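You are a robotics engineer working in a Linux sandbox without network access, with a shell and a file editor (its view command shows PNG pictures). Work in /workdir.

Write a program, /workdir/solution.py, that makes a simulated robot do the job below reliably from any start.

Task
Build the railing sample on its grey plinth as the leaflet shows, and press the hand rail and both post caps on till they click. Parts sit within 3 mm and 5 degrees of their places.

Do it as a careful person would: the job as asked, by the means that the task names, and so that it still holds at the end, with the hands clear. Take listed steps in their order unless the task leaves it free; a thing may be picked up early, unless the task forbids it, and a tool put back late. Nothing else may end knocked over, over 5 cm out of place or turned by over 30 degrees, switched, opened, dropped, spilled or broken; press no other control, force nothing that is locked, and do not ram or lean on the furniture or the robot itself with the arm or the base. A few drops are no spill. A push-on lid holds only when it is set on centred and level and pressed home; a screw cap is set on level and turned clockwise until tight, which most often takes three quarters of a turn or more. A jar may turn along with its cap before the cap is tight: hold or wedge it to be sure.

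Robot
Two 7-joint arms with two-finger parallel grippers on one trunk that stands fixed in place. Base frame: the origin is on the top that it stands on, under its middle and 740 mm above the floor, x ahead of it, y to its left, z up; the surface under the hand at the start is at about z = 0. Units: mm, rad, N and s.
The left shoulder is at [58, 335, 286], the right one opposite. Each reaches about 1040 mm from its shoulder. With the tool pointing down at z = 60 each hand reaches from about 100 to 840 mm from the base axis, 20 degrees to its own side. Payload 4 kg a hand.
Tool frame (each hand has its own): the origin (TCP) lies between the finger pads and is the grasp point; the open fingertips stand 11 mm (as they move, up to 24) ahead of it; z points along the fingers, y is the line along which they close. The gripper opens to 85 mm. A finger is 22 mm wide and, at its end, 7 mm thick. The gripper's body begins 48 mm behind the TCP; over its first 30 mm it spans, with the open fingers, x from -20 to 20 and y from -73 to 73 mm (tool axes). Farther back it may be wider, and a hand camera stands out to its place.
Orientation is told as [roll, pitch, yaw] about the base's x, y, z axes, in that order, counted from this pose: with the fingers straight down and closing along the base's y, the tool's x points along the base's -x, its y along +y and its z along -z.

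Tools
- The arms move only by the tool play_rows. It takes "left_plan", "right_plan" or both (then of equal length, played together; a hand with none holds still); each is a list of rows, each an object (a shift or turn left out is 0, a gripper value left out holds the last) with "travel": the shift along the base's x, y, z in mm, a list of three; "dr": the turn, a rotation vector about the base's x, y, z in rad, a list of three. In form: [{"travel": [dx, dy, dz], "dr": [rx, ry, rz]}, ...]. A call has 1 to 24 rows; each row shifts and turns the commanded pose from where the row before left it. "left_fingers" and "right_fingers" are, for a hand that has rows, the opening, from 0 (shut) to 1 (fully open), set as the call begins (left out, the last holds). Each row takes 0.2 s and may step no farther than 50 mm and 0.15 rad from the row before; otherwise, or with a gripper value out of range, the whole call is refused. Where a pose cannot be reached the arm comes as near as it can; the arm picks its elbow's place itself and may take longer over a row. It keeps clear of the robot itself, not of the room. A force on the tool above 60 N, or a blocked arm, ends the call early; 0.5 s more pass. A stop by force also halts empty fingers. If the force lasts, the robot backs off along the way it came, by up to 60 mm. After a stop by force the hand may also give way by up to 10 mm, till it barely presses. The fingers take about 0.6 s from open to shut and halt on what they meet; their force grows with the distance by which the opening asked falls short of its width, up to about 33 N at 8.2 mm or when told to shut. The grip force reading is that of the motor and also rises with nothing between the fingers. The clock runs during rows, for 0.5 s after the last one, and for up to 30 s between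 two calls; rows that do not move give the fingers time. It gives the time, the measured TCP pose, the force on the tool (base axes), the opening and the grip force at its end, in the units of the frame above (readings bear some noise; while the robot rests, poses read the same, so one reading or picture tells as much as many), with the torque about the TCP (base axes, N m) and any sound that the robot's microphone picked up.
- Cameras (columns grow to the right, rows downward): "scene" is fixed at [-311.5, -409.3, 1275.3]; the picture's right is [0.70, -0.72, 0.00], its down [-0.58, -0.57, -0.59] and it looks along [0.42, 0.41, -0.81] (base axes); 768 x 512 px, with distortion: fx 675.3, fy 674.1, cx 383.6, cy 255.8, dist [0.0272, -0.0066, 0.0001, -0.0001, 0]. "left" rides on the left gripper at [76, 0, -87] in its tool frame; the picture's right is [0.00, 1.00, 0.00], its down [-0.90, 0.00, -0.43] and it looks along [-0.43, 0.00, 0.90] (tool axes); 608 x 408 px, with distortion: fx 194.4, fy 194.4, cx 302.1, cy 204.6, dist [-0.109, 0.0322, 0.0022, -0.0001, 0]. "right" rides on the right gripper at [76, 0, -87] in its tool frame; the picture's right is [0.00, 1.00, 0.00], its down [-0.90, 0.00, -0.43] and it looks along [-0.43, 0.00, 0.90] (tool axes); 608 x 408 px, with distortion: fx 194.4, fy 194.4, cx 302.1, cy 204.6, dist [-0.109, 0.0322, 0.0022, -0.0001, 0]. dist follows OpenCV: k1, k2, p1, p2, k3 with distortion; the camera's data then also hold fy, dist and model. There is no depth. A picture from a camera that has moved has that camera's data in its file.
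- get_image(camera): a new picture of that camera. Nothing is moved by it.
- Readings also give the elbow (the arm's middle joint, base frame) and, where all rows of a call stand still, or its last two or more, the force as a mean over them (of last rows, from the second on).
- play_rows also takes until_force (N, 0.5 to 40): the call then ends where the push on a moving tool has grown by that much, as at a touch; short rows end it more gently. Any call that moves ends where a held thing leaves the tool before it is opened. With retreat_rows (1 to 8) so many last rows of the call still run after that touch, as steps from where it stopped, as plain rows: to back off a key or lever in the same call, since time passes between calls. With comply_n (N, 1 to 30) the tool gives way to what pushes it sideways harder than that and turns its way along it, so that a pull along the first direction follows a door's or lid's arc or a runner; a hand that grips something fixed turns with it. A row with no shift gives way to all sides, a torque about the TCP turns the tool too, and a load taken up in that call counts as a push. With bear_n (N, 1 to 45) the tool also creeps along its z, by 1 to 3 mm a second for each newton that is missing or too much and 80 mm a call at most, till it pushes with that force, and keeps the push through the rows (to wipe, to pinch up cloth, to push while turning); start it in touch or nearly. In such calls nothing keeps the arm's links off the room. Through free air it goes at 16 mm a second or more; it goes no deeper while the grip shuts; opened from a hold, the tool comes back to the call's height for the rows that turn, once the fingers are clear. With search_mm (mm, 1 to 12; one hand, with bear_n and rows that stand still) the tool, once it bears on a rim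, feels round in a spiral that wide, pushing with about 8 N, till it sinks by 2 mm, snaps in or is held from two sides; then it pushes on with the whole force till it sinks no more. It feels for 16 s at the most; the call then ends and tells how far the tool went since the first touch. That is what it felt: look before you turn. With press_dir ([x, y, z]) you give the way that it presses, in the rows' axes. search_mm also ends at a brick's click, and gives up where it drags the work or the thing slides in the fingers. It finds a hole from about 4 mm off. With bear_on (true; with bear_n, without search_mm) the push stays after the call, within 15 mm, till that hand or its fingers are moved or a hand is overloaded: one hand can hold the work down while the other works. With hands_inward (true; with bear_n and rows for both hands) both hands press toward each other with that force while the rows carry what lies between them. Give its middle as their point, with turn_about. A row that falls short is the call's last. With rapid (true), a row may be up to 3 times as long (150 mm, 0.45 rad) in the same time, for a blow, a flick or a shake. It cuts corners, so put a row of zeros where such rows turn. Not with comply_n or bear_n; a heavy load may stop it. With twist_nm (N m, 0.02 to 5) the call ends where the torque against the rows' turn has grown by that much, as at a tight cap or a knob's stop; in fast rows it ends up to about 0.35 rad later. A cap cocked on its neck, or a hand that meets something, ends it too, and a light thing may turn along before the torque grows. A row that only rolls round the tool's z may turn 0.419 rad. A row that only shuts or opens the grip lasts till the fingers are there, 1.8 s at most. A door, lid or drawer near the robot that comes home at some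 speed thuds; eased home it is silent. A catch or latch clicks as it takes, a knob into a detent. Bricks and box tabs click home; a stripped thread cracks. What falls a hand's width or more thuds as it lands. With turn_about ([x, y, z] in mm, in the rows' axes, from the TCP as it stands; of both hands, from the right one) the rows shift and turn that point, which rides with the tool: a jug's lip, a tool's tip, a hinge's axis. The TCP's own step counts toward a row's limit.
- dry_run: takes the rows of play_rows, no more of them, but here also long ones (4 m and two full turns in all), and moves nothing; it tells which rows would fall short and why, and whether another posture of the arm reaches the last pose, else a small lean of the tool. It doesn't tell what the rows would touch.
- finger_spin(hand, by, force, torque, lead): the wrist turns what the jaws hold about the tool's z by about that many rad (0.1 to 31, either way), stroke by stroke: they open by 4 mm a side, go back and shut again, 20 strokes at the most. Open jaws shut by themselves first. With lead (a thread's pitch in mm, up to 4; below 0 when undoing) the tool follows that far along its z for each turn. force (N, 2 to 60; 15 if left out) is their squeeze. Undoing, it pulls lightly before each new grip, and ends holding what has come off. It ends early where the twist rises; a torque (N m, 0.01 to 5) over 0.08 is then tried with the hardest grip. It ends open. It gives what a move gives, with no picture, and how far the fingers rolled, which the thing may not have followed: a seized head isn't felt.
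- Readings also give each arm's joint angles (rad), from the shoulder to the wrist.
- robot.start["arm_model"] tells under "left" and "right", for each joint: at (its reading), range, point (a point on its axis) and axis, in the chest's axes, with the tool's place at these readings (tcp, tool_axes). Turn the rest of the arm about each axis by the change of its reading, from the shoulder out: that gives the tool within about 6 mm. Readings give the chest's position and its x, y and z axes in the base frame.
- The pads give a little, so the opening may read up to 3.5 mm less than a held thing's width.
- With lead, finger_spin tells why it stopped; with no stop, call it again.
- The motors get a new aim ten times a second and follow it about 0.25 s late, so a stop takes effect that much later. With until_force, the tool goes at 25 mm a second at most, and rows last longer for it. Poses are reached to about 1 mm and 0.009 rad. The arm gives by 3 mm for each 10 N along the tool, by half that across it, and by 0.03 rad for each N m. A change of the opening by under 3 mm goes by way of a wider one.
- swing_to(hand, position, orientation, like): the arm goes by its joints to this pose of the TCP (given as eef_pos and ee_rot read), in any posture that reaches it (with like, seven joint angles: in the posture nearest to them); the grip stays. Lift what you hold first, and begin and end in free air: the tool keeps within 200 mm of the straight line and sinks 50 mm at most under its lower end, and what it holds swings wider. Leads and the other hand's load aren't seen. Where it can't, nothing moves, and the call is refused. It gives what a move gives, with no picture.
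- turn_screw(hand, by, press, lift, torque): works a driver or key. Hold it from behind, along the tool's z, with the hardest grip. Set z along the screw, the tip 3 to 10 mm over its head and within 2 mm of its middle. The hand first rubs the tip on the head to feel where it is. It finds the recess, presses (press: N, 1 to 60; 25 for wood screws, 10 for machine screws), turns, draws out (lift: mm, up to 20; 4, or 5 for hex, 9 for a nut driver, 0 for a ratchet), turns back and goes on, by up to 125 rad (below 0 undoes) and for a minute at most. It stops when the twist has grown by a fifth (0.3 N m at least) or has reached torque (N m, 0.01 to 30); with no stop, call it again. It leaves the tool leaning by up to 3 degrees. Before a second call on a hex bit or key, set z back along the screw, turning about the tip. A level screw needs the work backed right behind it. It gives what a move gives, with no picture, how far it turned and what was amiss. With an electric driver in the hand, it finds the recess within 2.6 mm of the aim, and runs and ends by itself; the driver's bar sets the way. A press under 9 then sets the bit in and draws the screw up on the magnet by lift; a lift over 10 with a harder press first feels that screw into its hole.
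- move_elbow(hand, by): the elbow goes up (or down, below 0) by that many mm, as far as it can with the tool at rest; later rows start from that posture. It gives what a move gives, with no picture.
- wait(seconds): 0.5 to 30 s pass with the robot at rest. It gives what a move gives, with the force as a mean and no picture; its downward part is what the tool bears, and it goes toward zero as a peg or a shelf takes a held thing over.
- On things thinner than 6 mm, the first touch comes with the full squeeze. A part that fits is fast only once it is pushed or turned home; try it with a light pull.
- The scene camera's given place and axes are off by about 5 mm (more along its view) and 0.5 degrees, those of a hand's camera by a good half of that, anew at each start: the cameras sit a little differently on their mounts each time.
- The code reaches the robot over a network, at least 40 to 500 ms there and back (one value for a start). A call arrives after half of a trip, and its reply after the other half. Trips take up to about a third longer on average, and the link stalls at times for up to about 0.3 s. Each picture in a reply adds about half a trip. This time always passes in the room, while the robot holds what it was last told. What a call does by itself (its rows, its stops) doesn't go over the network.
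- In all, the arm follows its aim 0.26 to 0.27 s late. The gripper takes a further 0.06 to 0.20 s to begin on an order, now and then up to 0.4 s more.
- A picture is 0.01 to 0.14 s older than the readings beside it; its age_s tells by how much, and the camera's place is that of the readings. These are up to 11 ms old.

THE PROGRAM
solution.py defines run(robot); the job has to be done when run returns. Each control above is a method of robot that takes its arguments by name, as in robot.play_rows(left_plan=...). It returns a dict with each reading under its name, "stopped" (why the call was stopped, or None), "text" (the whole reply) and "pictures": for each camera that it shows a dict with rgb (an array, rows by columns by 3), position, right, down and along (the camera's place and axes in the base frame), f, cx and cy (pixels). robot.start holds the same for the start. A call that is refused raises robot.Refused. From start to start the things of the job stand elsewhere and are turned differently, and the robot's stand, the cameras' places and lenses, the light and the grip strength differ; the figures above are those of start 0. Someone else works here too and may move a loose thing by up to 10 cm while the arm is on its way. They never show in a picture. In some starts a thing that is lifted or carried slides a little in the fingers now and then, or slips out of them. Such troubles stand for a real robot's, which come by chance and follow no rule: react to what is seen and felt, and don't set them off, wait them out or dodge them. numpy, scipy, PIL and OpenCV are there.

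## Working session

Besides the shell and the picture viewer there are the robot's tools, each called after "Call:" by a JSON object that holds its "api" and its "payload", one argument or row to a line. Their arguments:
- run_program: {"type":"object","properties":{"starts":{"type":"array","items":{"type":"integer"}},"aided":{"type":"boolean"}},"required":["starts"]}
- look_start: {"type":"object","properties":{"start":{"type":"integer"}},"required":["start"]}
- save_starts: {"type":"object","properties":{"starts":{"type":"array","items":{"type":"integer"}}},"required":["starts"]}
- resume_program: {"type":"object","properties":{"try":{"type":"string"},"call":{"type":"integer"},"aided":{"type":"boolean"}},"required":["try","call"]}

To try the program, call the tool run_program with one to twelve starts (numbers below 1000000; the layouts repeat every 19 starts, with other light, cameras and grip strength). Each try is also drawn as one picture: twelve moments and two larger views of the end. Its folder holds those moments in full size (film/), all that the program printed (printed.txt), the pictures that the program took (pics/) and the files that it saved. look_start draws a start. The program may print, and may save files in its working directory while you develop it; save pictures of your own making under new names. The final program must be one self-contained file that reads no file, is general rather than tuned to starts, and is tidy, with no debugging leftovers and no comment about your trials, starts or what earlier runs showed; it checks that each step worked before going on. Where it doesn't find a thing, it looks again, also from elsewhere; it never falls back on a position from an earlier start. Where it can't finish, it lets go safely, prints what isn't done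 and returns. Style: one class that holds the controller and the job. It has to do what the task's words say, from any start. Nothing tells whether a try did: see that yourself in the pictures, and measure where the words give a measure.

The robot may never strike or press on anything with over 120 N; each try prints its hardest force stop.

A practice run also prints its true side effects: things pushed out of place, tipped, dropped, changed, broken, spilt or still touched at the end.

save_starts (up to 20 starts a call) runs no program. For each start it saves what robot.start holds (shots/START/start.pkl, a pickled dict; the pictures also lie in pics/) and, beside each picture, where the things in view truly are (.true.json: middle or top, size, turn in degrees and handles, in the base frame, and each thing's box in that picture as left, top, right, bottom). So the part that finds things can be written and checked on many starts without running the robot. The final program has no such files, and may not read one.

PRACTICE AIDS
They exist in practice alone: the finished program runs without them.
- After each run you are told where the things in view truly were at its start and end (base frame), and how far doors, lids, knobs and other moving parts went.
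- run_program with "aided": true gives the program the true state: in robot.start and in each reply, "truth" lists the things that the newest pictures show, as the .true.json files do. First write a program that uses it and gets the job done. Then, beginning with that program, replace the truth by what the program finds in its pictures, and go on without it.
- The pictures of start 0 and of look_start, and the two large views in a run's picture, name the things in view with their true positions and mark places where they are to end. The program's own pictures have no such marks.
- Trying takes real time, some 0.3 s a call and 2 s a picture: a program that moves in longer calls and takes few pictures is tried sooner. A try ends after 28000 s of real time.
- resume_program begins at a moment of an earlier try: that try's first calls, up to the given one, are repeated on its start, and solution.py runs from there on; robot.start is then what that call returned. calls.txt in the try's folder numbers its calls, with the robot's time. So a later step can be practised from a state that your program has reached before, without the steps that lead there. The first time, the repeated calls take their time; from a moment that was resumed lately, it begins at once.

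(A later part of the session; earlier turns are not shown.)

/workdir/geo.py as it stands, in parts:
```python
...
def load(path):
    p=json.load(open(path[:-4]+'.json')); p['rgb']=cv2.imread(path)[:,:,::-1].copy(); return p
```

Call:
{"api": "run_program", "payload": {
  "starts": [67,69,82,83,84,85,86,87,88,89,90,91]
}}

```text
start 67: the program ran to its end; ended at 1285 s after 751 calls; force stops 0; side effects: none; picture: runs/027_start67/film.png
truly, at the start (base frame, mm): post skirt middle [130.0, 245.0, 9.0], turned -72.0 degrees; post sleeve middle [496.0, 226.0, 95.0], turned 122.0 degrees; foot block middle [187.0, 164.0, 12.0], turned 46.0 degrees; amber post light middle [300.0, -337.0, 21.0], turned -18.0 degrees; post skirt middle [480.0, -95.0, 9.0], turned -66.0 degrees; post sleeve middle [616.0, 80.0, 95.0], turned -42.0 degrees; foot block middle [214.0, -131.0, 12.0], turned 74.0 degrees; amber post light middle [227.0, 40.0, 21.0], turned 159.0 degrees; thick bottom rail middle [407.0, 425.0, 14.0], turned 0.0 degrees; silver top rail middle [333.0, 522.0, 9.0], turned -14.0 degrees; black baluster middle [382.0, -186.0, 71.0], turned -121.0 degrees; black baluster middle [413.0, -204.0, 71.0], turned -121.0 degrees; black baluster middle [444.0, -223.0, 71.0], turned -121.0 degrees; black baluster middle [475.0, -241.0, 71.0], turned -121.0 degrees; black baluster middle [506.0, -260.0, 71.0], turned -121.0 degrees; black baluster middle [537.0, -278.0, 71.0], turned -121.0 degrees
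truly, at the end (base frame, mm): post skirt middle [387.0, 319.0, 37.0], turned -90.0 degrees; post sleeve middle [387.0, 27.0, 127.0], turned 90.0 degrees; foot block middle [387.0, 115.0, 40.0], turned 90.0 degrees; amber post light middle [387.0, 319.0, 231.0], turned 90.0 degrees; post skirt middle [387.0, 20.0, 37.0], turned 0.0 degrees; post sleeve middle [387.0, 313.0, 127.0], turned -90.0 degrees; foot block middle [387.0, 225.0, 40.0], turned 91.0 degrees; amber post light middle [387.0, 19.0, 231.0], turned -180.0 degrees; thick bottom rail middle [387.0, 169.0, 65.0], turned -90.0 degrees; black baluster middle [388.0, 138.0, 120.0], turned -63.0 degrees; black baluster middle [387.0, 76.0, 120.0], turned -155.0 degrees; black baluster middle [387.0, 262.0, 120.0], turned 147.0 degrees; black baluster middle [387.0, 107.0, 120.0], turned -47.0 degrees; black baluster middle [387.0, 169.0, 120.0], turned -27.0 degrees; black baluster middle [387.0, 231.0, 120.0], turned -54.0 degrees; black baluster middle [388.0, 200.0, 120.0], turned -61.0 degrees
Trying again: the block slipped out of the fingers.
Trying again: the sleeve slipped out of the fingers.
Trying again: the baluster slipped out of the fingers.
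Trying again: the top rail slipped out of the fingers.
Trying again: the hand rail had to be drawn into the open.
Trying again: the cap had to be drawn into the open.
Trying again: the cap slipped out of the fingers.
The railing is built.
built 20 cpu 95

start 69: the program ran to its end; ended at 1076 s after 610 calls; force stops 0; side effects: none; picture: runs/027_start69/film.png
truly, at the start (base frame, mm): post skirt middle [207.0, 492.0, 9.0], turned 178.0 degrees; post sleeve middle [138.0, -160.0, 95.0], turned -71.0 degrees; foot block middle [447.0, 399.0, 12.0], turned -17.0 degrees; amber post light middle [80.0, 144.0, 21.0], turned -141.0 degrees; post skirt middle [404.0, 53.0, 9.0], turned 81.0 degrees; post sleeve middle [605.0, 150.0, 95.0], turned 82.0 degrees; foot block middle [457.0, 334.0, 12.0], turned 80.0 degrees; amber post light middle [171.0, 314.0, 21.0], turned 83.0 degrees; thick bottom rail middle [353.0, 573.0, 14.0], turned 1.0 degrees; silver top rail middle [314.0, 647.0, 9.0], turned 2.0 degrees; black baluster middle [300.0, -105.0, 71.0], turned -78.0 degrees; black baluster middle [335.0, -98.0, 71.0], turned -78.0 degrees; black baluster middle [370.0, -90.0, 71.0], turned -78.0 degrees; black baluster middle [405.0, -83.0, 71.0], turned -78.0 degrees; black baluster middle [441.0, -75.0, 71.0], turned -78.0 degrees; black baluster middle [476.0, -67.0, 71.0], turned -78.0 degrees
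truly, at the end (base frame, mm): post skirt middle [337.0, 470.0, 37.0], turned 180.0 degrees; post sleeve middle [337.0, 463.0, 127.0], turned -90.0 degrees; foot block middle [336.0, 375.0, 40.0], turned 0.0 degrees; amber post light middle [338.0, 170.0, 231.0], turned -90.0 degrees; post skirt middle [337.0, 170.0, 37.0], turned 90.0 degrees; post sleeve middle [337.0, 177.0, 127.0], turned 90.0 degrees; foot block middle [337.0, 265.0, 40.0], turned 90.0 degrees; amber post light middle [337.0, 470.0, 231.0], turned 0.0 degrees; thick bottom rail middle [337.0, 319.0, 65.0], turned -90.0 degrees; silver top rail middle [337.0, 321.0, 177.0], turned -90.0 degrees; black baluster middle [337.0, 257.0, 120.0], turned 94.0 degrees; black baluster middle [337.0, 319.0, 120.0], turned 17.0 degrees; black baluster middle [338.0, 226.0, 120.0], turned -11.0 degrees; black baluster middle [337.0, 288.0, 120.0], turned -26.0 degrees; black baluster middle [337.0, 350.0, 120.0], turned -11.0 degrees; black baluster middle [337.0, 381.0, 120.0], turned 6.0 degrees
Trying again: the baluster slipped out of the fingers.
Trying again: the light slipped out of the fingers.
The railing is built.
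built 20 cpu 60

start 82: the program ran to its end; ended at 906 s after 537 calls; force stops 0; side effects: none; picture: runs/027_start82/film.png
truly, at the start (base frame, mm): post skirt middle [161.0, 331.0, 9.0], turned -115.0 degrees; post sleeve middle [541.0, 185.0, 95.0], turned 163.0 degrees; foot block middle [92.0, 476.0, 12.0], turned 57.0 degrees; amber post light middle [210.0, 225.0, 21.0], turned 56.0 degrees; post skirt middle [147.0, 107.0, 9.0], turned -137.0 degrees; post sleeve middle [522.0, 421.0, 95.0], turned -160.0 degrees; foot block middle [228.0, 136.0, 12.0], turned -92.0 degrees; amber post light middle [268.0, 397.0, 21.0], turned -155.0 degrees; thick bottom rail middle [335.0, 717.0, 14.0], turned 6.0 degrees; silver top rail middle [397.0, 792.0, 9.0], turned -1.0 degrees; black baluster middle [406.0, 99.0, 71.0], turned -100.0 degrees; black baluster middle [441.0, 93.0, 71.0], turned -100.0 degrees; black baluster middle [477.0, 87.0, 71.0], turned -100.0 degrees; black baluster middle [512.0, 80.0, 71.0], turned -100.0 degrees; black baluster middle [548.0, 74.0, 71.0], turned -100.0 degrees; black baluster middle [583.0, 67.0, 71.0], turned -100.0 degrees
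truly, at the end (base frame, mm): post skirt middle [388.0, 619.0, 37.0], turned -90.0 degrees; post sleeve middle [387.0, 326.0, 127.0], turned 90.0 degrees; amber post light middle [388.0, 319.0, 231.0], turned 90.0 degrees; post skirt middle [387.0, 320.0, 37.0], turned 180.0 degrees; post sleeve middle [388.0, 613.0, 127.0], turned -90.0 degrees; foot block middle [388.0, 415.0, 40.0], turned 0.0 degrees; amber post light middle [388.0, 621.0, 231.0], turned -90.0 degrees; thick bottom rail middle [388.0, 469.0, 65.0], turned -90.0 degrees; black baluster middle [388.0, 562.0, 120.0], turned -30.0 degrees; black baluster middle [388.0, 469.0, 120.0], turned -33.0 degrees; black baluster middle [388.0, 438.0, 120.0], turned -45.0 degrees; black baluster middle [387.0, 407.0, 120.0], turned -45.0 degrees; black baluster middle [387.0, 376.0, 120.0], turned -48.0 degrees; black baluster middle [388.0, 500.0, 120.0], turned -19.0 degrees; black baluster middle [388.0, 531.0, 120.0], turned -19.0 degrees; post cap middle [388.0, 621.0, 257.0], turned -180.0 degrees
The railing is built.
built 20 cpu 46

start 83: the program ran to its end; ended at 1060 s after 616 calls; force stops 0; side effects: none; picture: runs/027_start83/film.png
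truly, at the start (base frame, mm): post skirt middle [258.0, 113.0, 9.0], turned -80.0 degrees; post sleeve middle [607.0, -251.0, 95.0], turned 164.0 degrees; foot block middle [517.0, -133.0, 12.0], turned -71.0 degrees; amber post light middle [241.0, -70.0, 21.0], turned 180.0 degrees; post skirt middle [503.0, -22.0, 9.0], turned -21.0 degrees; post sleeve middle [635.0, -392.0, 95.0], turned -21.0 degrees; foot block middle [256.0, -225.0, 12.0], turned -118.0 degrees; amber post light middle [185.0, -215.0, 21.0], turned -168.0 degrees; thick bottom rail middle [383.0, 220.0, 14.0], turned 8.0 degrees; silver top rail middle [390.0, 323.0, 9.0], turned 0.0 degrees; black baluster middle [267.0, -379.0, 71.0], turned -88.0 degrees; black baluster middle [303.0, -377.0, 71.0], turned -88.0 degrees; black baluster middle [339.0, -376.0, 71.0], turned -88.0 degrees; black baluster middle [375.0, -374.0, 71.0], turned -88.0 degrees; black baluster middle [411.0, -373.0, 71.0], turned -88.0 degrees; black baluster middle [447.0, -371.0, 71.0], turned -88.0 degrees
truly, at the end (base frame, mm): post skirt middle [387.0, -180.0, 37.0], turned 180.0 degrees; post sleeve middle [387.0, 113.0, 127.0], turned -90.0 degrees; foot block middle [387.0, -85.0, 40.0], turned -90.0 degrees; amber post light middle [387.0, 121.0, 231.0], turned -180.0 degrees; post skirt middle [388.0, 120.0, 37.0], turned 0.0 degrees; post sleeve middle [387.0, -173.0, 127.0], turned 90.0 degrees; foot block middle [387.0, 25.0, 40.0], turned -180.0 degrees; amber post light middle [388.0, -181.0, 231.0], turned -180.0 degrees; thick bottom rail middle [388.0, -30.0, 65.0], turned -90.0 degrees; silver top rail middle [387.0, -31.0, 177.0], turned -90.0 degrees; black baluster middle [388.0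, 32.0, 120.0], turned -41.0 degrees; black baluster middle [388.0, 63.0, 120.0], turned -37.0 degrees; black baluster middle [387.0, 1.0, 120.0], turned -27.0 degrees; black baluster middle [388.0, -30.0, 120.0], turned -45.0 degrees; black baluster middle [387.0, -61.0, 120.0], turned -35.0 degrees; black baluster middle [388.0, -92.0, 120.0], turned -50.0 degrees
Trying again: the sleeve has slid in the fingers.
Trying again: the baluster slipped out of the fingers.
The railing is built.
built 20 cpu 51

start 84: the program ran to its end; ended at 1086 s after 646 calls; force stops 0; side effects: none; picture: runs/027_start84/film.png
truly, at the start (base frame, mm): post skirt middle [267.0, 254.0, 9.0], turned 80.0 degrees; post sleeve middle [75.0, -88.0, 95.0], turned 10.0 degrees; foot block middle [627.0, 148.0, 12.0], turned 160.0 degrees; amber post light middle [181.0, -64.0, 21.0], turned 147.0 degrees; post skirt middle [170.0, 45.0, 9.0], turned 56.0 degrees; post sleeve middle [479.0, -74.0, 95.0], turned -91.0 degrees; foot block middle [485.0, -4.0, 12.0], turned 123.0 degrees; amber post light middle [515.0, -310.0, 21.0], turned -165.0 degrees; thick bottom rail middle [332.0, 410.0, 14.0], turned -1.0 degrees; silver top rail middle [392.0, 519.0, 9.0], turned 1.0 degrees; black baluster middle [278.0, -182.0, 71.0], turned -89.0 degrees; black baluster middle [314.0, -182.0, 71.0], turned -89.0 degrees; black baluster middle [350.0, -181.0, 71.0], turned -89.0 degrees; black baluster middle [386.0, -180.0, 71.0], turned -89.0 degrees; black baluster middle [422.0, -179.0, 71.0], turned -89.0 degrees; black baluster middle [458.0, -178.0, 71.0], turned -89.0 degrees
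truly, at the end (base frame, mm): post skirt middle [387.0, 20.0, 37.0], turned 180.0 degrees; post sleeve middle [387.0, 27.0, 127.0], turned 90.0 degrees; foot block middle [387.0, 225.0, 40.0], turned 180.0 degrees; amber post light middle [388.0, 20.0, 231.0], turned 180.0 degrees; post skirt middle [387.0, 321.0, 37.0], turned -180.0 degrees; post sleeve middle [387.0, 313.0, 127.0], turned -90.0 degrees; foot block middle [387.0, 116.0, 40.0], turned 90.0 degrees; amber post light middle [387.0, 320.0, 231.0], turned -90.0 degrees; thick bottom rail middle [387.0, 170.0, 65.0], turned -90.0 degrees; black baluster middle [387.0, 200.0, 120.0], turned -98.0 degrees; black baluster middle [388.0, 170.0, 120.0], turned -44.0 degrees; black baluster middle [387.0, 77.0, 120.0], turned -39.0 degrees; black baluster middle [387.0, 108.0, 120.0], turned -40.0 degrees; black baluster middle [387.0, 139.0, 120.0], turned -19.0 degrees; black baluster middle [387.0, 231.0, 120.0], turned -62.0 degrees; black baluster middle [388.0, 263.0, 120.0], turned -7.0 degrees
Trying again: the skirt is not where it was.
Trying again: the skirt has slid in the fingers.
Trying again: the baluster slipped out of the fingers.
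The railing is built.
built 20 cpu 60

start 85: the program ran to its end; ended at 1074 s after 582 calls; force stops 0; side effects: none; picture: runs/027_start85/film.png
truly, at the start (base frame, mm): post skirt middle [134.0, 232.0, 9.0], turned 4.0 degrees; post sleeve middle [493.0, 37.0, 95.0], turned 165.0 degrees; foot block middle [222.0, 298.0, 12.0], turned -98.0 degrees; amber post light middle [160.0, -125.0, 21.0], turned -14.0 degrees; post skirt middle [194.0, 104.0, 9.0], turned 172.0 degrees; post sleeve middle [163.0, -298.0, 95.0], turned -65.0 degrees; foot block middle [302.0, 67.0, 12.0], turned -142.0 degrees; amber post light middle [230.0, -124.0, 21.0], turned 3.0 degrees; thick bottom rail middle [395.0, 423.0, 14.0], turned -4.0 degrees; silver top rail middle [358.0, 491.0, 9.0], turned -2.0 degrees; black baluster middle [353.0, -129.0, 71.0], turned -89.0 degrees; black baluster middle [389.0, -129.0, 71.0], turned -89.0 degrees; black baluster middle [425.0, -129.0, 71.0], turned -89.0 degrees; black baluster middle [461.0, -128.0, 71.0], turned -89.0 degrees; black baluster middle [497.0, -128.0, 71.0], turned -89.0 degrees; black baluster middle [533.0, -127.0, 71.0], turned -89.0 degrees
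truly, at the end (base frame, mm): post skirt middle [386.0, 320.0, 37.0], turned 0.0 degrees; post sleeve middle [387.0, 27.0, 127.0], turned 90.0 degrees; amber post light middle [385.0, 321.0, 231.0], turned 0.0 degrees; post sleeve middle [386.0, 314.0, 127.0], turned -90.0 degrees; foot block middle [386.0, 225.0, 40.0], turned -90.0 degrees; amber post light middle [388.0, 19.0, 231.0], turned 0.0 degrees; thick bottom rail middle [387.0, 169.0, 65.0], turned -90.0 degrees; black baluster middle [386.0, 169.0, 120.0], turned -27.0 degrees; black baluster middle [386.0, 200.0, 120.0], turned -29.0 degrees; black baluster middle [386.0, 231.0, 120.0], turned -41.0 degrees; black baluster middle [386.0, 263.0, 120.0], turned -115.0 degrees; post cap middle [388.0, 19.0, 257.0], turned -180.0 degrees; post cap middle [385.0, 321.0, 257.0], turned -90.0 degrees; brown hand rail middle [386.0, 170.0, 187.0], turned -89.0 degrees; gold hub middle [209.0, -575.0, 17.0], turned -90.0 degrees; short point middle [293.0, -585.0, 11.0], turned -88.0 degrees
The railing is built.
built 20 cpu 45

start 86: the program ran to its end; ended at 823 s after 462 calls; force stops 0; side effects: none; picture: runs/027_start86/film.png
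truly, at the start (base frame, mm): post skirt middle [130.0, 246.0, 9.0], turned -72.0 degrees; post sleeve middle [495.0, 227.0, 95.0], turned 122.0 degrees; foot block middle [187.0, 164.0, 12.0], turned 46.0 degrees; amber post light middle [301.0, -337.0, 21.0], turned -18.0 degrees; post skirt middle [480.0, -94.0, 9.0], turned -66.0 degrees; post sleeve middle [616.0, 80.0, 95.0], turned -42.0 degrees; foot block middle [214.0, -131.0, 12.0], turned 74.0 degrees; amber post light middle [227.0, 41.0, 21.0], turned 159.0 degrees; thick bottom rail middle [407.0, 425.0, 14.0], turned 0.0 degrees; silver top rail middle [333.0, 523.0, 9.0], turned -14.0 degrees; black baluster middle [382.0, -186.0, 71.0], turned -121.0 degrees; black baluster middle [413.0, -204.0, 71.0], turned -121.0 degrees; black baluster middle [444.0, -223.0, 71.0], turned -121.0 degrees; black baluster middle [475.0, -241.0, 71.0], turned -121.0 degrees; black baluster middle [506.0, -259.0, 71.0], turned -121.0 degrees; black baluster middle [537.0, -278.0, 71.0], turned -121.0 degrees
truly, at the end (base frame, mm): post skirt middle [387.0, 320.0, 37.0], turned -90.0 degrees; post sleeve middle [387.0, 27.0, 127.0], turned 90.0 degrees; foot block middle [387.0, 225.0, 40.0], turned 0.0 degrees; amber post light middle [301.0, -337.0, 21.0], turned -18.0 degrees; post skirt middle [387.0, 20.0, 37.0], turned 0.0 degrees; post sleeve middle [387.0, 313.0, 127.0], turned -90.0 degrees; foot block middle [386.0, 115.0, 40.0], turned 90.0 degrees; amber post light middle [227.0, 41.0, 21.0], turned 159.0 degrees; thick bottom rail middle [316.0, 425.0, 14.0], turned -1.0 degrees; silver top rail middle [333.0, 523.0, 9.0], turned -14.0 degrees; black baluster middle [382.0, -186.0, 71.0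], turned -121.0 degrees; black baluster middle [413.0, -204.0, 71.0], turned -121.0 degrees; black baluster middle [444.0, -223.0, 71.0], turned -121.0 degrees; black baluster middle [475.0, -241.0, 71.0], turned -121.0 degrees; black baluster middle [506.0, -259.0, 71.0], turned -121.0 degrees; black baluster middle [537.0, -278.0, 71.0], turned -121.0 degrees
Trying again: the bottom rail slipped out of the fingers.
Trying again: the bottom rail had to be drawn into the open.
Trying again: the bottom rail had to be drawn into the open.
Trying again: the bottom rail had to be drawn into the open.
Trying again: the bottom rail had to be drawn into the open.
Trying again: the bottom rail had to be drawn into the open.
Trying again: the bottom rail had to be drawn into the open.
Trying again: the bottom rail had to be drawn into the open.
Trying again: the bottom rail had to be drawn into the open.
Trying again: the bottom rail had to be drawn into the open.
Trying again: the bottom rail had to be drawn into the open.
Trying again: the bottom rail had to be drawn into the open.
Trying again: the bottom rail had to be drawn into the open.
Trying again: the bottom rail had to be drawn into the open.
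Giving up: the bottom rail had to be drawn into the open.
Not set on: 1 x bottom rail, 7 x baluster, 1 x top rail, 1 x hand rail, 2 x light, 2 x cap.
built 6 cpu 120

start 87: the program ran to its end; ended at 1119 s after 680 calls; force stops 0; side effects: none; picture: runs/027_start87/film.png
truly, at the start (base frame, mm): post skirt middle [104.0, 137.0, 9.0], turned 140.0 degrees; post sleeve middle [226.0, 58.0, 95.0], turned 150.0 degrees; foot block middle [487.0, 243.0, 12.0], turned -173.0 degrees; amber post light middle [99.0, 27.0, 21.0], turned -70.0 degrees; post skirt middle [464.0, -418.0, 9.0], turned 99.0 degrees; post sleeve middle [492.0, -51.0, 95.0], turned 69.0 degrees; foot block middle [373.0, -161.0, 12.0], turned -90.0 degrees; amber post light middle [579.0, -124.0, 21.0], turned -23.0 degrees; thick bottom rail middle [352.0, 324.0, 14.0], turned 4.0 degrees; silver top rail middle [403.0, 389.0, 9.0], turned 1.0 degrees; black baluster middle [300.0, -280.0, 71.0], turned -96.0 degrees; black baluster middle [336.0, -284.0, 71.0], turned -96.0 degrees; black baluster middle [372.0, -287.0, 71.0], turned -96.0 degrees; black baluster middle [407.0, -291.0, 71.0], turned -96.0 degrees; black baluster middle [443.0, -294.0, 71.0], turned -96.0 degrees; black baluster middle [479.0, -298.0, 71.0], turned -96.0 degrees
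truly, at the end (base frame, mm): post skirt middle [387.0, 220.0, 37.0], turned 0.0 degrees; post sleeve middle [387.0, 213.0, 127.0], turned -90.0 degrees; foot block middle [387.0, 124.0, 40.0], turned 180.0 degrees; amber post light middle [386.0, 219.0, 231.0], turned 0.0 degrees; post skirt middle [387.0, -81.0, 37.0], turned 180.0 degrees; post sleeve middle [387.0, -73.0, 127.0], turned 90.0 degrees; amber post light middle [387.0, -79.0, 231.0], turned 0.0 degrees; thick bottom rail middle [386.0, 70.0, 65.0], turned -90.0 degrees; black baluster middle [386.0, 164.0, 120.0], turned 5.0 degrees; black baluster middle [386.0, 132.0, 120.0], turned -5.0 degrees; black baluster middle [386.0, 101.0, 120.0], turned -29.0 degrees; black baluster middle [386.0, 8.0, 120.0], turned -28.0 degrees; black baluster middle [386.0, 39.0, 120.0], turned -34.0 degrees; black baluster middle [386.0, -23.0, 120.0], turned -26.0 degrees; black baluster middle [386.0, 70.0, 120.0], turned -23.0 degrees; post cap middle [386.0, 219.0, 257.0], turned -90.0 degrees
Trying again: the skirt is not where it was.
Trying again: the skirt has slid in the fingers.
Trying again: the cap had to be drawn into the open.
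The railing is built.
built 20 cpu 64

start 88: the program ran to its end; ended at 1180 s after 609 calls; force stops 0; side effects: none; picture: runs/027_start88/film.png
truly, at the start (base frame, mm): post skirt middle [207.0, 492.0, 9.0], turned 178.0 degrees; post sleeve middle [138.0, -160.0, 95.0], turned -71.0 degrees; foot block middle [447.0, 399.0, 12.0], turned -17.0 degrees; amber post light middle [80.0, 144.0, 21.0], turned -141.0 degrees; post skirt middle [404.0, 53.0, 9.0], turned 81.0 degrees; post sleeve middle [605.0, 150.0, 95.0], turned 82.0 degrees; foot block middle [457.0, 334.0, 12.0], turned 80.0 degrees; amber post light middle [171.0, 314.0, 21.0], turned 83.0 degrees; thick bottom rail middle [353.0, 573.0, 14.0], turned 1.0 degrees; silver top rail middle [314.0, 647.0, 9.0], turned 2.0 degrees; black baluster middle [300.0, -105.0, 71.0], turned -78.0 degrees; black baluster middle [335.0, -98.0, 71.0], turned -78.0 degrees; black baluster middle [370.0, -90.0, 71.0], turned -78.0 degrees; black baluster middle [405.0, -83.0, 71.0], turned -78.0 degrees; black baluster middle [441.0, -75.0, 71.0], turned -78.0 degrees; black baluster middle [476.0, -67.0, 71.0], turned -78.0 degrees
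truly, at the end (base frame, mm): post skirt middle [337.0, 470.0, 37.0], turned -180.0 degrees; post sleeve middle [337.0, 463.0, 127.0], turned -90.0 degrees; amber post light middle [338.0, 169.0, 231.0], turned -90.0 degrees; post skirt middle [337.0, 170.0, 37.0], turned 90.0 degrees; post sleeve middle [337.0, 177.0, 127.0], turned 90.0 degrees; foot block middle [337.0, 265.0, 40.0], turned 90.0 degrees; thick bottom rail middle [337.0, 319.0, 65.0], turned -90.0 degrees; black baluster middle [337.0, 226.0, 120.0], turned -26.0 degrees; post cap middle [337.0, 469.0, 257.0], turned -90.0 degrees; post cap middle [338.0, 169.0, 257.0], turned -89.0 degrees; brown hand rail middle [337.0, 320.0, 187.0], turned 90.0 degrees; brown border piece middle [222.0, -863.0, 11.0], turned 1.0 degrees; orange border piece middle [382.0, -863.0, 11.0], turned -1.0 degrees
Trying again: the place is out of the left arm's reach.
The railing is built.
built 20 cpu 46

start 89: the program ran to its end; ended at 1086 s after 605 calls; force stops 0; side effects: none; picture: runs/027_start89/film.png
truly, at the start (base frame, mm): post skirt middle [47.0, 715.0, 9.0], turned 20.0 degrees; post sleeve middle [231.0, 181.0, 95.0], turned -180.0 degrees; foot block middle [87.0, 516.0, 12.0], turned 45.0 degrees; amber post light middle [-9.0, 433.0, 21.0], turned 179.0 degrees; post skirt middle [180.0, 319.0, 9.0], turned -119.0 degrees; post sleeve middle [493.0, 527.0, 95.0], turned 3.0 degrees; foot block middle [145.0, 549.0, 12.0], turned -46.0 degrees; amber post light middle [183.0, 88.0, 21.0], turned -51.0 degrees; thick bottom rail middle [341.0, 791.0, 14.0], turned -1.0 degrees; silver top rail middle [353.0, 857.0, 9.0], turned -1.0 degrees; black baluster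 middle [343.0, 152.0, 71.0], turned -112.0 degrees; black baluster middle [376.0, 139.0, 71.0], turned -112.0 degrees; black baluster middle [410.0, 126.0, 71.0], turned -112.0 degrees; black baluster middle [443.0, 112.0, 71.0], turned -112.0 degrees; black baluster middle [477.0, 99.0, 71.0], turned -112.0 degrees; black baluster middle [510.0, 86.0, 71.0], turned -112.0 degrees
truly, at the end (base frame, mm): post skirt middle [337.0, 670.0, 37.0], turned 0.0 degrees; post sleeve middle [337.0, 377.0, 127.0], turned 90.0 degrees; post sleeve middle [337.0, 663.0, 127.0], turned -90.0 degrees; foot block middle [337.0, 575.0, 40.0], turned 90.0 degrees; amber post light middle [338.0, 370.0, 231.0], turned 0.0 degrees; thick bottom rail middle [337.0, 519.0, 65.0], turned -90.0 degrees; black baluster middle [337.0, 612.0, 120.0], turned 10.0 degrees; black baluster middle [337.0, 582.0, 120.0], turned -9.0 degrees; black baluster middle [337.0, 550.0, 120.0], turned 14.0 degrees; post cap middle [338.0, 370.0, 257.0], turned -180.0 degrees; brown hand rail middle [337.0, 521.0, 187.0], turned 90.0 degrees; brown border piece middle [222.0, -663.0, 11.0], turned 1.0 degrees; railing plinth middle [337.0, 520.0, 63.0], turned -90.0 degrees
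Trying again: the block has slid in the fingers.
Trying again: the block slipped out of the fingers.
Trying again: the baluster slipped out of the fingers.
The railing is built.
built 20 cpu 52

start 90: the program ran to its end; ended at 1181 s after 602 calls; force stops 0; side effects: none; picture: runs/027_start90/film.png
truly, at the start (base frame, mm): post skirt middle [204.0, 254.0, 9.0], turned 94.0 degrees; post sleeve middle [154.0, -181.0, 95.0], turned 56.0 degrees; foot block middle [230.0, 64.0, 12.0], turned -107.0 degrees; amber post light middle [209.0, -64.0, 21.0], turned 148.0 degrees; post skirt middle [211.0, 141.0, 9.0], turned 49.0 degrees; post sleeve middle [442.0, -31.0, 95.0], turned 19.0 degrees; foot block middle [133.0, -19.0, 12.0], turned 118.0 degrees; amber post light middle [73.0, -73.0, 21.0], turned 160.0 degrees; thick bottom rail middle [263.0, 360.0, 14.0], turned -179.0 degrees; silver top rail middle [330.0, 424.0, 9.0], turned -7.0 degrees; black baluster middle [363.0, -316.0, 71.0], turned -71.0 degrees; black baluster middle [397.0, -304.0, 71.0], turned -71.0 degrees; black baluster middle [431.0, -292.0, 71.0], turned -71.0 degrees; black baluster middle [465.0, -281.0, 71.0], turned -71.0 degrees; black baluster middle [499.0, -269.0, 71.0], turned -71.0 degrees; black baluster middle [533.0, -258.0, 71.0], turned -71.0 degrees
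truly, at the end (base frame, mm): post skirt middle [337.0, -30.0, 37.0], turned 0.0 degrees; post sleeve middle [337.0, 263.0, 127.0], turned -90.0 degrees; foot block middle [337.0, 65.0, 40.0], turned -90.0 degrees; amber post light middle [337.0, -30.0, 231.0], turned 90.0 degrees; post skirt middle [337.0, 269.0, 37.0], turned 0.0 degrees; post sleeve middle [337.0, -23.0, 127.0], turned 90.0 degrees; foot block middle [337.0, 175.0, 40.0], turned -180.0 degrees; amber post light middle [337.0, 270.0, 231.0], turned 90.0 degrees; thick bottom rail middle [338.0, 119.0, 65.0], turned 90.0 degrees; silver top rail middle [337.0, 120.0, 177.0], turned -90.0 degrees; black baluster middle [338.0, 26.0, 120.0], turned -39.0 degrees; black baluster middle [338.0, 212.0, 120.0], turned -23.0 degrees; black baluster middle [338.0, 181.0, 120.0], turned -22.0 degrees; black baluster middle [338.0, 150.0, 120.0], turned -39.0 degrees; black baluster middle [338.0, 119.0, 120.0], turned -37.0 degrees; black baluster middle [338.0, 88.0, 120.0], turned -23.0 degrees
The railing is built.
built 20 cpu 53

start 91: the program ran to its end; ended at 958 s after 566 calls; force stops 0; side effects: none; picture: runs/027_start91/film.png
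truly, at the start (base frame, mm): post skirt middle [89.0, 235.0, 9.0], turned -167.0 degrees; post sleeve middle [227.0, 183.0, 95.0], turned 55.0 degrees; foot block middle [217.0, 287.0, 12.0], turned -124.0 degrees; amber post light middle [272.0, 8.0, 21.0], turned -35.0 degrees; post skirt middle [132.0, -46.0, 9.0], turned -109.0 degrees; post sleeve middle [259.0, 103.0, 95.0], turned -11.0 degrees; foot block middle [498.0, 48.0, 12.0], turned 16.0 degrees; amber post light middle [299.0, -214.0, 21.0], turned 13.0 degrees; thick bottom rail middle [387.0, 409.0, 14.0], turned -1.0 degrees; silver top rail middle [373.0, 491.0, 9.0], turned 4.0 degrees; black baluster middle [434.0, -267.0, 71.0], turned -60.0 degrees; black baluster middle [465.0, -249.0, 71.0], turned -60.0 degrees; black baluster middle [496.0, -231.0, 71.0], turned -60.0 degrees; black baluster middle [527.0, -212.0, 71.0], turned -60.0 degrees; black baluster middle [558.0, -194.0, 71.0], turned -60.0 degrees; black baluster middle [589.0, -176.0, 71.0], turned -60.0 degrees
truly, at the end (base frame, mm): post skirt middle [387.0, 320.0, 37.0], turned 180.0 degrees; post sleeve middle [388.0, 27.0, 127.0], turned 90.0 degrees; foot block middle [387.0, 225.0, 40.0], turned -180.0 degrees; amber post light middle [388.0, 19.0, 231.0], turned 0.0 degrees; post skirt middle [387.0, 19.0, 37.0], turned -90.0 degrees; post sleeve middle [387.0, 313.0, 127.0], turned -90.0 degrees; foot block middle [387.0, 115.0, 40.0], turned 0.0 degrees; amber post light middle [387.0, 320.0, 231.0], turned 90.0 degrees; thick bottom rail middle [387.0, 169.0, 65.0], turned -90.0 degrees; black baluster middle [388.0, 76.0, 120.0], turned 7.0 degrees; black baluster middle [387.0, 262.0, 120.0], turned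 -57.0 degrees; black baluster middle [387.0, 231.0, 120.0], turned 4.0 degrees; black baluster middle [387.0, 200.0, 120.0], turned -3.0 degrees; black baluster middle [387.0, 169.0, 120.0], turned -6.0 degrees; black baluster middle [388.0, 138.0, 120.0], turned 5.0 degrees; black baluster middle [388.0, 107.0, 120.0], turned -11.0 degrees
The railing is built.
built 20 cpu 48
```

```bash
cd /workdir; grep -E "PICK|TROUBLE|DRAG|LOOK|FOUND|SETDOWN" runs/027_start86/log.txt | cut -c1-230 | sed -n 7,40p; for n in 67 87; do echo == $n; grep -E "TROUBLE|DRAG|FOUND" runs/027_start$n/log.txt | cut -c1-200; done
```

```text
PICK #205 bottom rail left (406.3 425.2 0.0) pitch 0.0 open 44 44 to (386.9 169.4 50.6) cost 0.7 cpu 32
TROUBLE #216 the bottom rail slipped out of the fingers at (406.2 424.4 188.7)
LOOK #217 [[407.0, 424.0]]
FOUND [('bottom rail', '(408.2 398.9 16.0)', '(-0.0 -1.0 0.0)')]
DRAG #225 bottom rail left ['(411.9 393.1 82.4)', '(411.9 393.1 42.4)', '(368.6 418.1 42.4)'] (-0.2 -0.2 -1.0)
TROUBLE #231 the bottom rail had to be drawn into the open
LOOK #232 [[409.0, 412.0]]
FOUND [('bottom rail', '(367.0 422.9 16.0)', '(0.0 1.0 -0.0)')]
DRAG #240 bottom rail left ['(370.7 422.9 82.4)', '(370.7 422.9 42.4)', '(320.7 422.9 42.4)'] (-0.3 0.0 -1.0)
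TROUBLE #246 the bottom rail had to be drawn into the open
LOOK #247 [[367.0, 409.0]]
FOUND [('bottom rail', '(319.1 422.8 16.0)', '(0.0 1.0 -0.0)')]
DRAG #255 bottom rail left ['(308.7 422.8 82.4)', '(308.7 422.8 42.4)', '(358.7 422.8 42.4)'] (-0.3 0.0 -1.0)
TROUBLE #261 the bottom rail had to be drawn into the open
LOOK #262 [[319.0, 409.0]]
FOUND [('bottom rail', '(368.4 423.3 16.0)', '(0.0 1.0 -0.0)')]
DRAG #270 bottom rail left ['(373.1 420.9 82.4)', '(373.1 420.9 42.4)', '(323.1 420.9 42.4)'] (-0.2 -0.2 -1.0)
TROUBLE #277 the bottom rail had to be drawn into the open
LOOK #278 [[368.0, 410.0]]
FOUND [('bottom rail', '(320.7 423.1 16.0)', '(0.0 1.0 -0.0)')]
DRAG #286 bottom rail left ['(313.7 419.8 82.4)', '(313.7 419.8 42.4)', '(363.7 419.8 42.4)'] (-0.0 -0.3 -1.0)
TROUBLE #292 the bottom rail had to be drawn into the open
LOOK #293 [[320.0, 410.0]]
FOUND [('bottom rail', '(369.0 422.6 16.0)', '(0.0 1.0 -0.0)')]
DRAG #301 bottom rail left ['(376.0 419.3 82.4)', '(376.0 419.3 42.4)', '(326.0 419.3 42.4)'] (-0.0 -0.3 -1.0)
TROUBLE #307 the bottom rail had to be drawn into the open
LOOK #308 [[369.0, 409.0]]
FOUND [('bottom rail', '(321.5 423.0 16.0)', '(0.0 1.0 -0.0)')]
DRAG #316 bottom rail left ['(314.5 419.6 82.4)', '(314.5 419.6 42.4)', '(364.5 419.6 42.4)'] (-0.0 -0.3 -1.0)
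TROUBLE #325 the bottom rail had to be drawn into the open
LOOK #326 [[321.0, 409.0]]
FOUND [('bottom rail', '(370.7 422.8 16.0)', '(0.0 1.0 -0.0)')]
DRAG #334 bottom rail left ['(377.7 419.5 82.4)', '(377.7 419.5 42.4)', '(327.7 419.5 42.4)'] (-0.0 -0.3 -1.0)
TROUBLE #342 the bottom rail had to be drawn into the open
== 67
TROUBLE #95 the block slipped out of the fingers at (322.3 63.4 125.8)
FOUND [('block', '(304.9 -51.2 11.0)', '(-0.0 -1.0 0.0)')]
TROUBLE #188 the sleeve slipped out of the fingers at (566.7 128.2 216.8)
FOUND [('sleeve', '(599.8 93.5 86.8)', '(-0.0 -0.0 1.0)')]
TROUBLE #401 the baluster slipped out of the fingers at (495.8 190.6 167.6)
FOUND [('baluster', '(501.8 223.4 6.8)', '(-0.0 1.0 0.0)')]
TROUBLE #463 the top rail slipped out of the fingers at (370.6 437.5 140.2)
FOUND [('top rail', '(368.0 447.5 9.0)', '(-0.0 -0.0 1.0)')]
DRAG #505 hand rail left ['(264.5 634.2 73.6)', '(264.5 634.2 33.6)', '(239.5 590.9 33.6)'] (-0.2 0.2 -1.0)
TROUBLE #514 the hand rail had to be drawn into the open
FOUND [('hand rail', '(238.0 580.7 12.3)', '(-0.0 -0.0 1.0)')]
DRAG #616 cap left ['(46.2 432.0 77.7)', '(46.2 432.0 37.7)', '(71.2 475.3 37.7)'] (0.4 -0.4 -0.8)
TROUBLE #626 the cap had to be drawn into the open
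FOUND [('cap', '(80.9 482.2 15.2)', '(0.0 0.0 1.0)')]
TROUBLE #651 the cap slipped out of the fingers at (250.6 366.2 52.6)
FOUND [('cap', '(223.5 409.2 15.2)', '(-0.0 0.0 1.0)')]
== 87
TROUBLE #30 the skirt is not where it was at (486.2 -414.1 51.1)
FOUND [('skirt', '(523.1 -401.1 9.0)', '(-0.0 0.0 1.0)')]
TROUBLE #58 the skirt has slid in the fingers at (386.7 -101.9 174.4)
DRAG #570 cap left ['(295.5 549.6 76.3)', '(295.5 549.6 36.3)', '(295.5 499.6 36.3)'] (-0.5 0.5 -0.7)
TROUBLE #577 the cap had to be drawn into the open
FOUND [('cap', '(288.6 493.8 15.2)', '(0.0 0.0 1.0)')]
```

View /workdir/runs/027_start86/film.png

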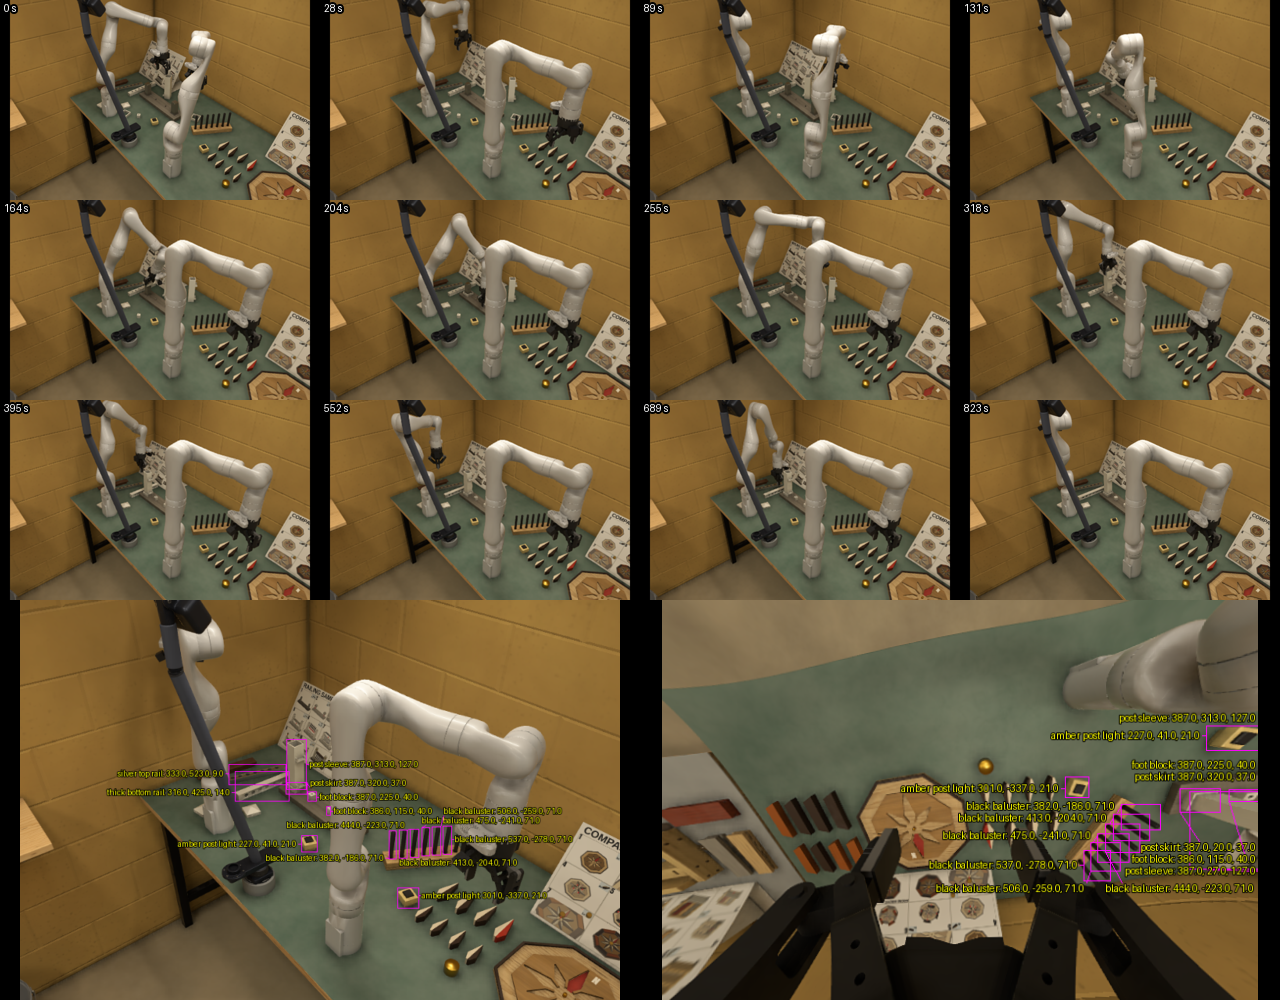

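```bash
cd /workdir; cat t38.py; ls runs/027_start86/look_*; python t38.py 027_start86 224 408 410 14 || true; cp v/m.png v/m2.png; f=$(ls runs/027_start86/look_* | sed -n 3p | grep -o '[0-9]*.pkl' | grep -o '[0-9]*'); python t38.py 027_start86 $f 340 410 14; grep -E " fingers=0" runs/027_start86/log.txt | cut -c1-120| head -8;  grep -A12 "PICK.*top rail" runs/027_start82/log.txt | grep "fingers=0"
```

```text
from dv import *
run=sys.argv[1]; n=sys.argv[2]; spot=np.array([float(x) for x in sys.argv[3:6]])
V,area,T=pickle.load(open(f'runs/{run}/look_{n}.pkl','rb')); ims=[]
for v in sorted(V,key=lambda v:math.dist(v.camera[:3,3],spot))[:6]:
    u=project(v,spot)[0].astype(int).clip((80,80),(528,328)); im=cv2.resize((v.image[u[1]-80:u[1]+80,u[0]-80:u[0]+80,::-1]*1.2).clip(0,255).astype(np.uint8),None,fx=2.6,fy=2.6,interpolation=cv2.INTER_CUBIC); ims.append(im)
mont(ims,3,'v/m.png',1)
runs/027_start86/look_225.pkl
runs/027_start86/look_240.pkl
runs/027_start86/look_255.pkl
runs/027_start86/look_270.pkl
runs/027_start86/look_286.pkl
runs/027_start86/look_301.pkl
runs/027_start86/look_316.pkl
runs/027_start86/look_334.pkl
runs/027_start86/look_351.pkl
runs/027_start86/look_369.pkl
runs/027_start86/look_385.pkl
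runs/027_start86/look_402.pkl
runs/027_start86/look_417.pkl
runs/027_start86/look_434.pkl
  #35 102s  r fingers=0 > (470.3 -73.3 26.8) F(0.4 1.6 0.3) w 56.3 
  #61 153s  l fingers=0 > (136.0 224.0 27.4) F(-0.3 -0.1 0.8) w 56.0 
  #83 186s  l fingers=0 > (213.9 -131.0 31.7) F(-0.6 -0.2 -0.5) w 22.3 
  #103 216s  l fingers=0 > (190.3 161.4 33.8) F(1.1 0.2 0.9) w 22.2 
  #121 244s  l fingers=0 > (498.7 220.7 178.0) F(0.6 -0.7 1.1) w 44.1 
  #145 284s  l fingers=0 > (609.9 84.6 178.4) F(-0.8 0.0 0.5) w 43.9 
  #212 390s  l fingers=0 > (406.1 424.9 29.2) F(0.0 -0.2 0.0) w 27.9 
  #226 413s  l fingers=0 > (415.6 461.3 290.1) F(-1.0 -0.3 -0.3) w 0.0 
  #354 673s  l fingers=0 > (398.3 791.2 26.7) F(1.0 -0.7 -0.2) w 28.2 Traceback (most recent call last):
  File "/workdir/t38.py", line 3, in <module>
    V,area,T=pickle.load(open(f'runs/{run}/look_{n}.pkl','rb')); ims=[]
                         ~~~~^^^^^^^^^^^^^^^^^^^^^^^^^^^^^^^^^
FileNotFoundError: [Errno 2] No such file or directory: 'runs/027_start86/look_224.pkl'
```

```bash
cd /workdir; python t38.py 027_start86 225 408 410 14; cp v/m.png v/m2.png; python t38.py 027_start86 255 320 410 14; python -c "
import cv2,numpy as np
a,b=cv2.imread('v/m2.png'),cv2.imread('v/m.png'); cv2.imwrite('v/m.png',cv2.resize(np.vstack([a,b]),None,fx=.85,fy=.85))
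import pickle,core
V,_,_=pickle.load(open('runs/027_start86/look_225.pkl','rb'))
for v in sorted(V,key=lambda v:np.linalg.norm(v.camera[:3,3]-[408,410,14]))[:6]: print(v.camera[:3,3].round(),v.camera[:3,1].round(1))"
```

```text
[479. 350. 373.] [-0.9  0.   0.4]
[328. 350. 374.] [-0.9  0.   0.4]
[479. 498. 373.] [-0.8 -0.4  0.4]
[329. 498. 373.] [-0.8 -0.4  0.4]
```

View /workdir/v/m.png

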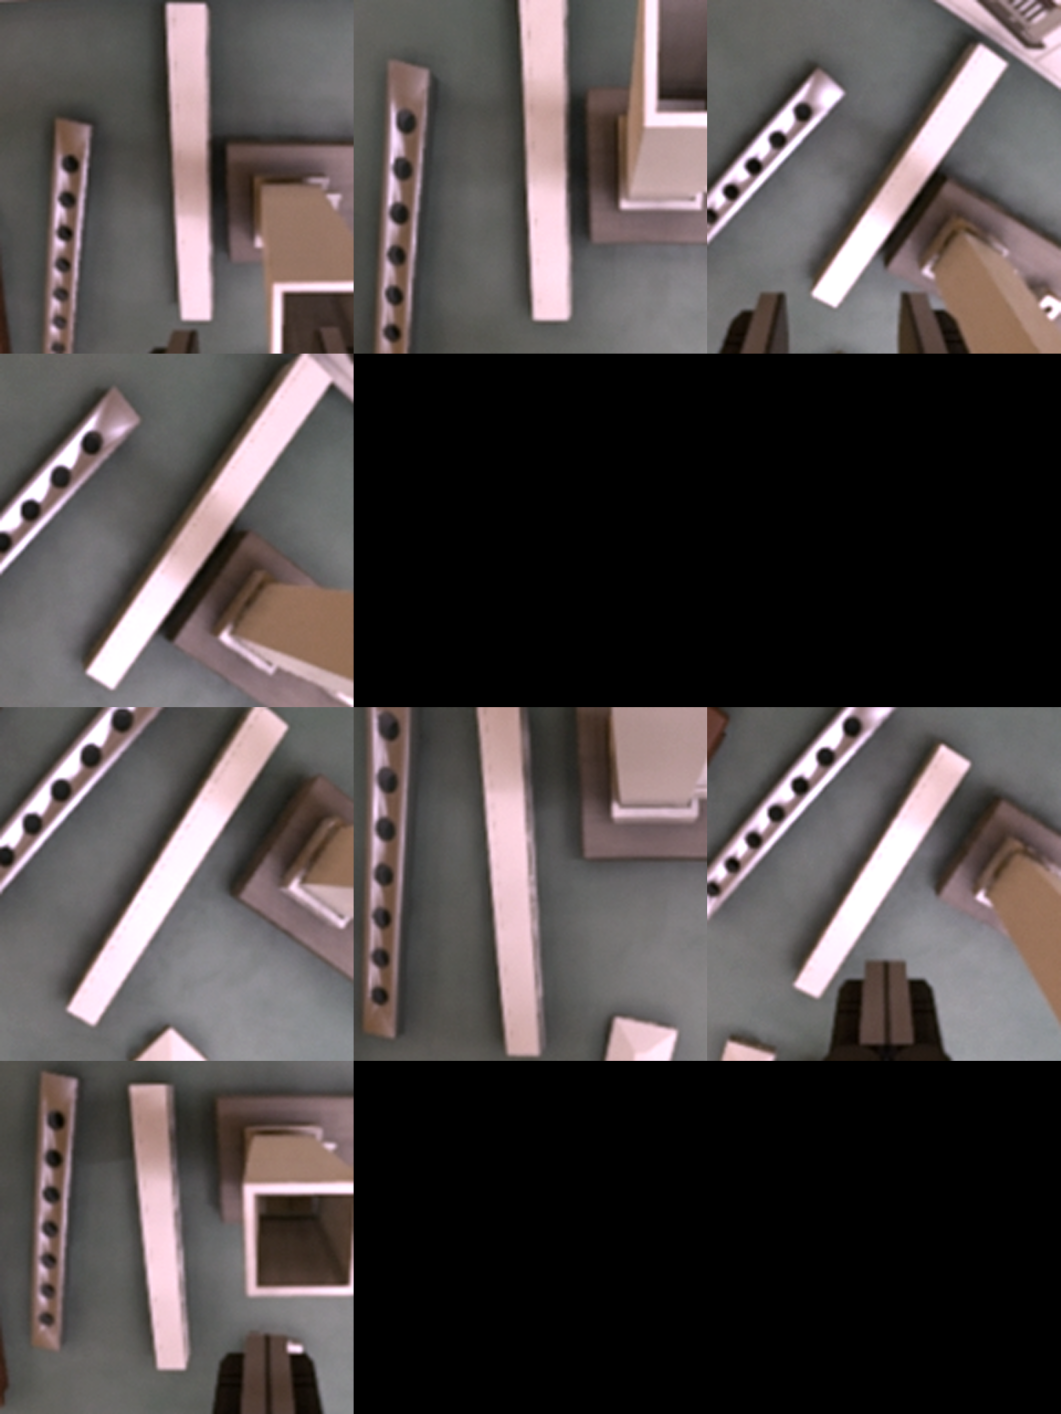

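```bash
cd /workdir; for f in runs/0[12]*/log.txt; do grep -hE "slipped out|^DROP|^FOUND" $f | awk -v f=$f '/slipped|DROP/{last=$0; next} /FOUND/{if(last!=""){print f, last, "=>", $0; last=""}}'; done > v/a.txt; wc -l v/a.txt; grep -c slipped v/a.txt; grep -E "rail" v/a.txt | cut -c6-210; grep -o "the [a-z ]* slipped" v/a.txt | sort | uniq -c; ls -d runs/0[12]* | wc -l
```

```text
48 v/a.txt
36
018_start17/log.txt DROP top rail (298.8 473.4 174.1) => FOUND [('top rail', '(299.6 472.3 9.0)', '(0.0 -0.0 1.0)')]
019_start6/log.txt TROUBLE #488 the top rail slipped out of the fingers at (344.4 770.3 52.2) => FOUND [('top rail', '(390.7 780.1 9.0)', '(-0.0 0.0 1.0)')]
025_start67/log.txt TROUBLE #519 the hand rail slipped out of the fingers at (299.3 408.3 142.6) => FOUND [('hand rail', '(229.0 431.4 12.3)', '(-0.0 0.0 1.0)'), ('cap', '(182.2 326.5 15.2)', '(-0.0 0.0 1.
025_start67/log.txt TROUBLE #1070 the hand rail slipped out of the fingers at (384.9 171.7 249.8) => FOUND [('light', '(208.8 27.9 22.2)', '(0.0 -0.0 1.0)'), ('hand rail', '(164.8 131.8 12.3)', '(0.0 -0.0 
025_start69/log.txt TROUBLE #565 the hand rail slipped out of the fingers at (414.2 330.7 242.4) => FOUND [('hand rail', '(434.0 336.6 12.3)', '(0.0 -0.0 1.0)')]
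025_start71/log.txt TROUBLE #454 the hand rail slipped out of the fingers at (253.2 432.0 148.5) => FOUND [('hand rail', '(83.7 467.3 12.3)', '(-0.0 0.0 1.0)')]
027_start67/log.txt TROUBLE #463 the top rail slipped out of the fingers at (370.6 437.5 140.2) => FOUND [('top rail', '(368.0 447.5 9.0)', '(-0.0 -0.0 1.0)')]
027_start86/log.txt TROUBLE #216 the bottom rail slipped out of the fingers at (406.2 424.4 188.7) => FOUND [('bottom rail', '(408.2 398.9 16.0)', '(-0.0 -1.0 0.0)')]
     18 the baluster slipped
      4 the block slipped
      1 the bottom rail slipped
      1 the cap slipped
      4 the hand rail slipped
      1 the light slipped
      1 the skirt slipped
      4 the sleeve slipped
      2 the top rail slipped
81
```

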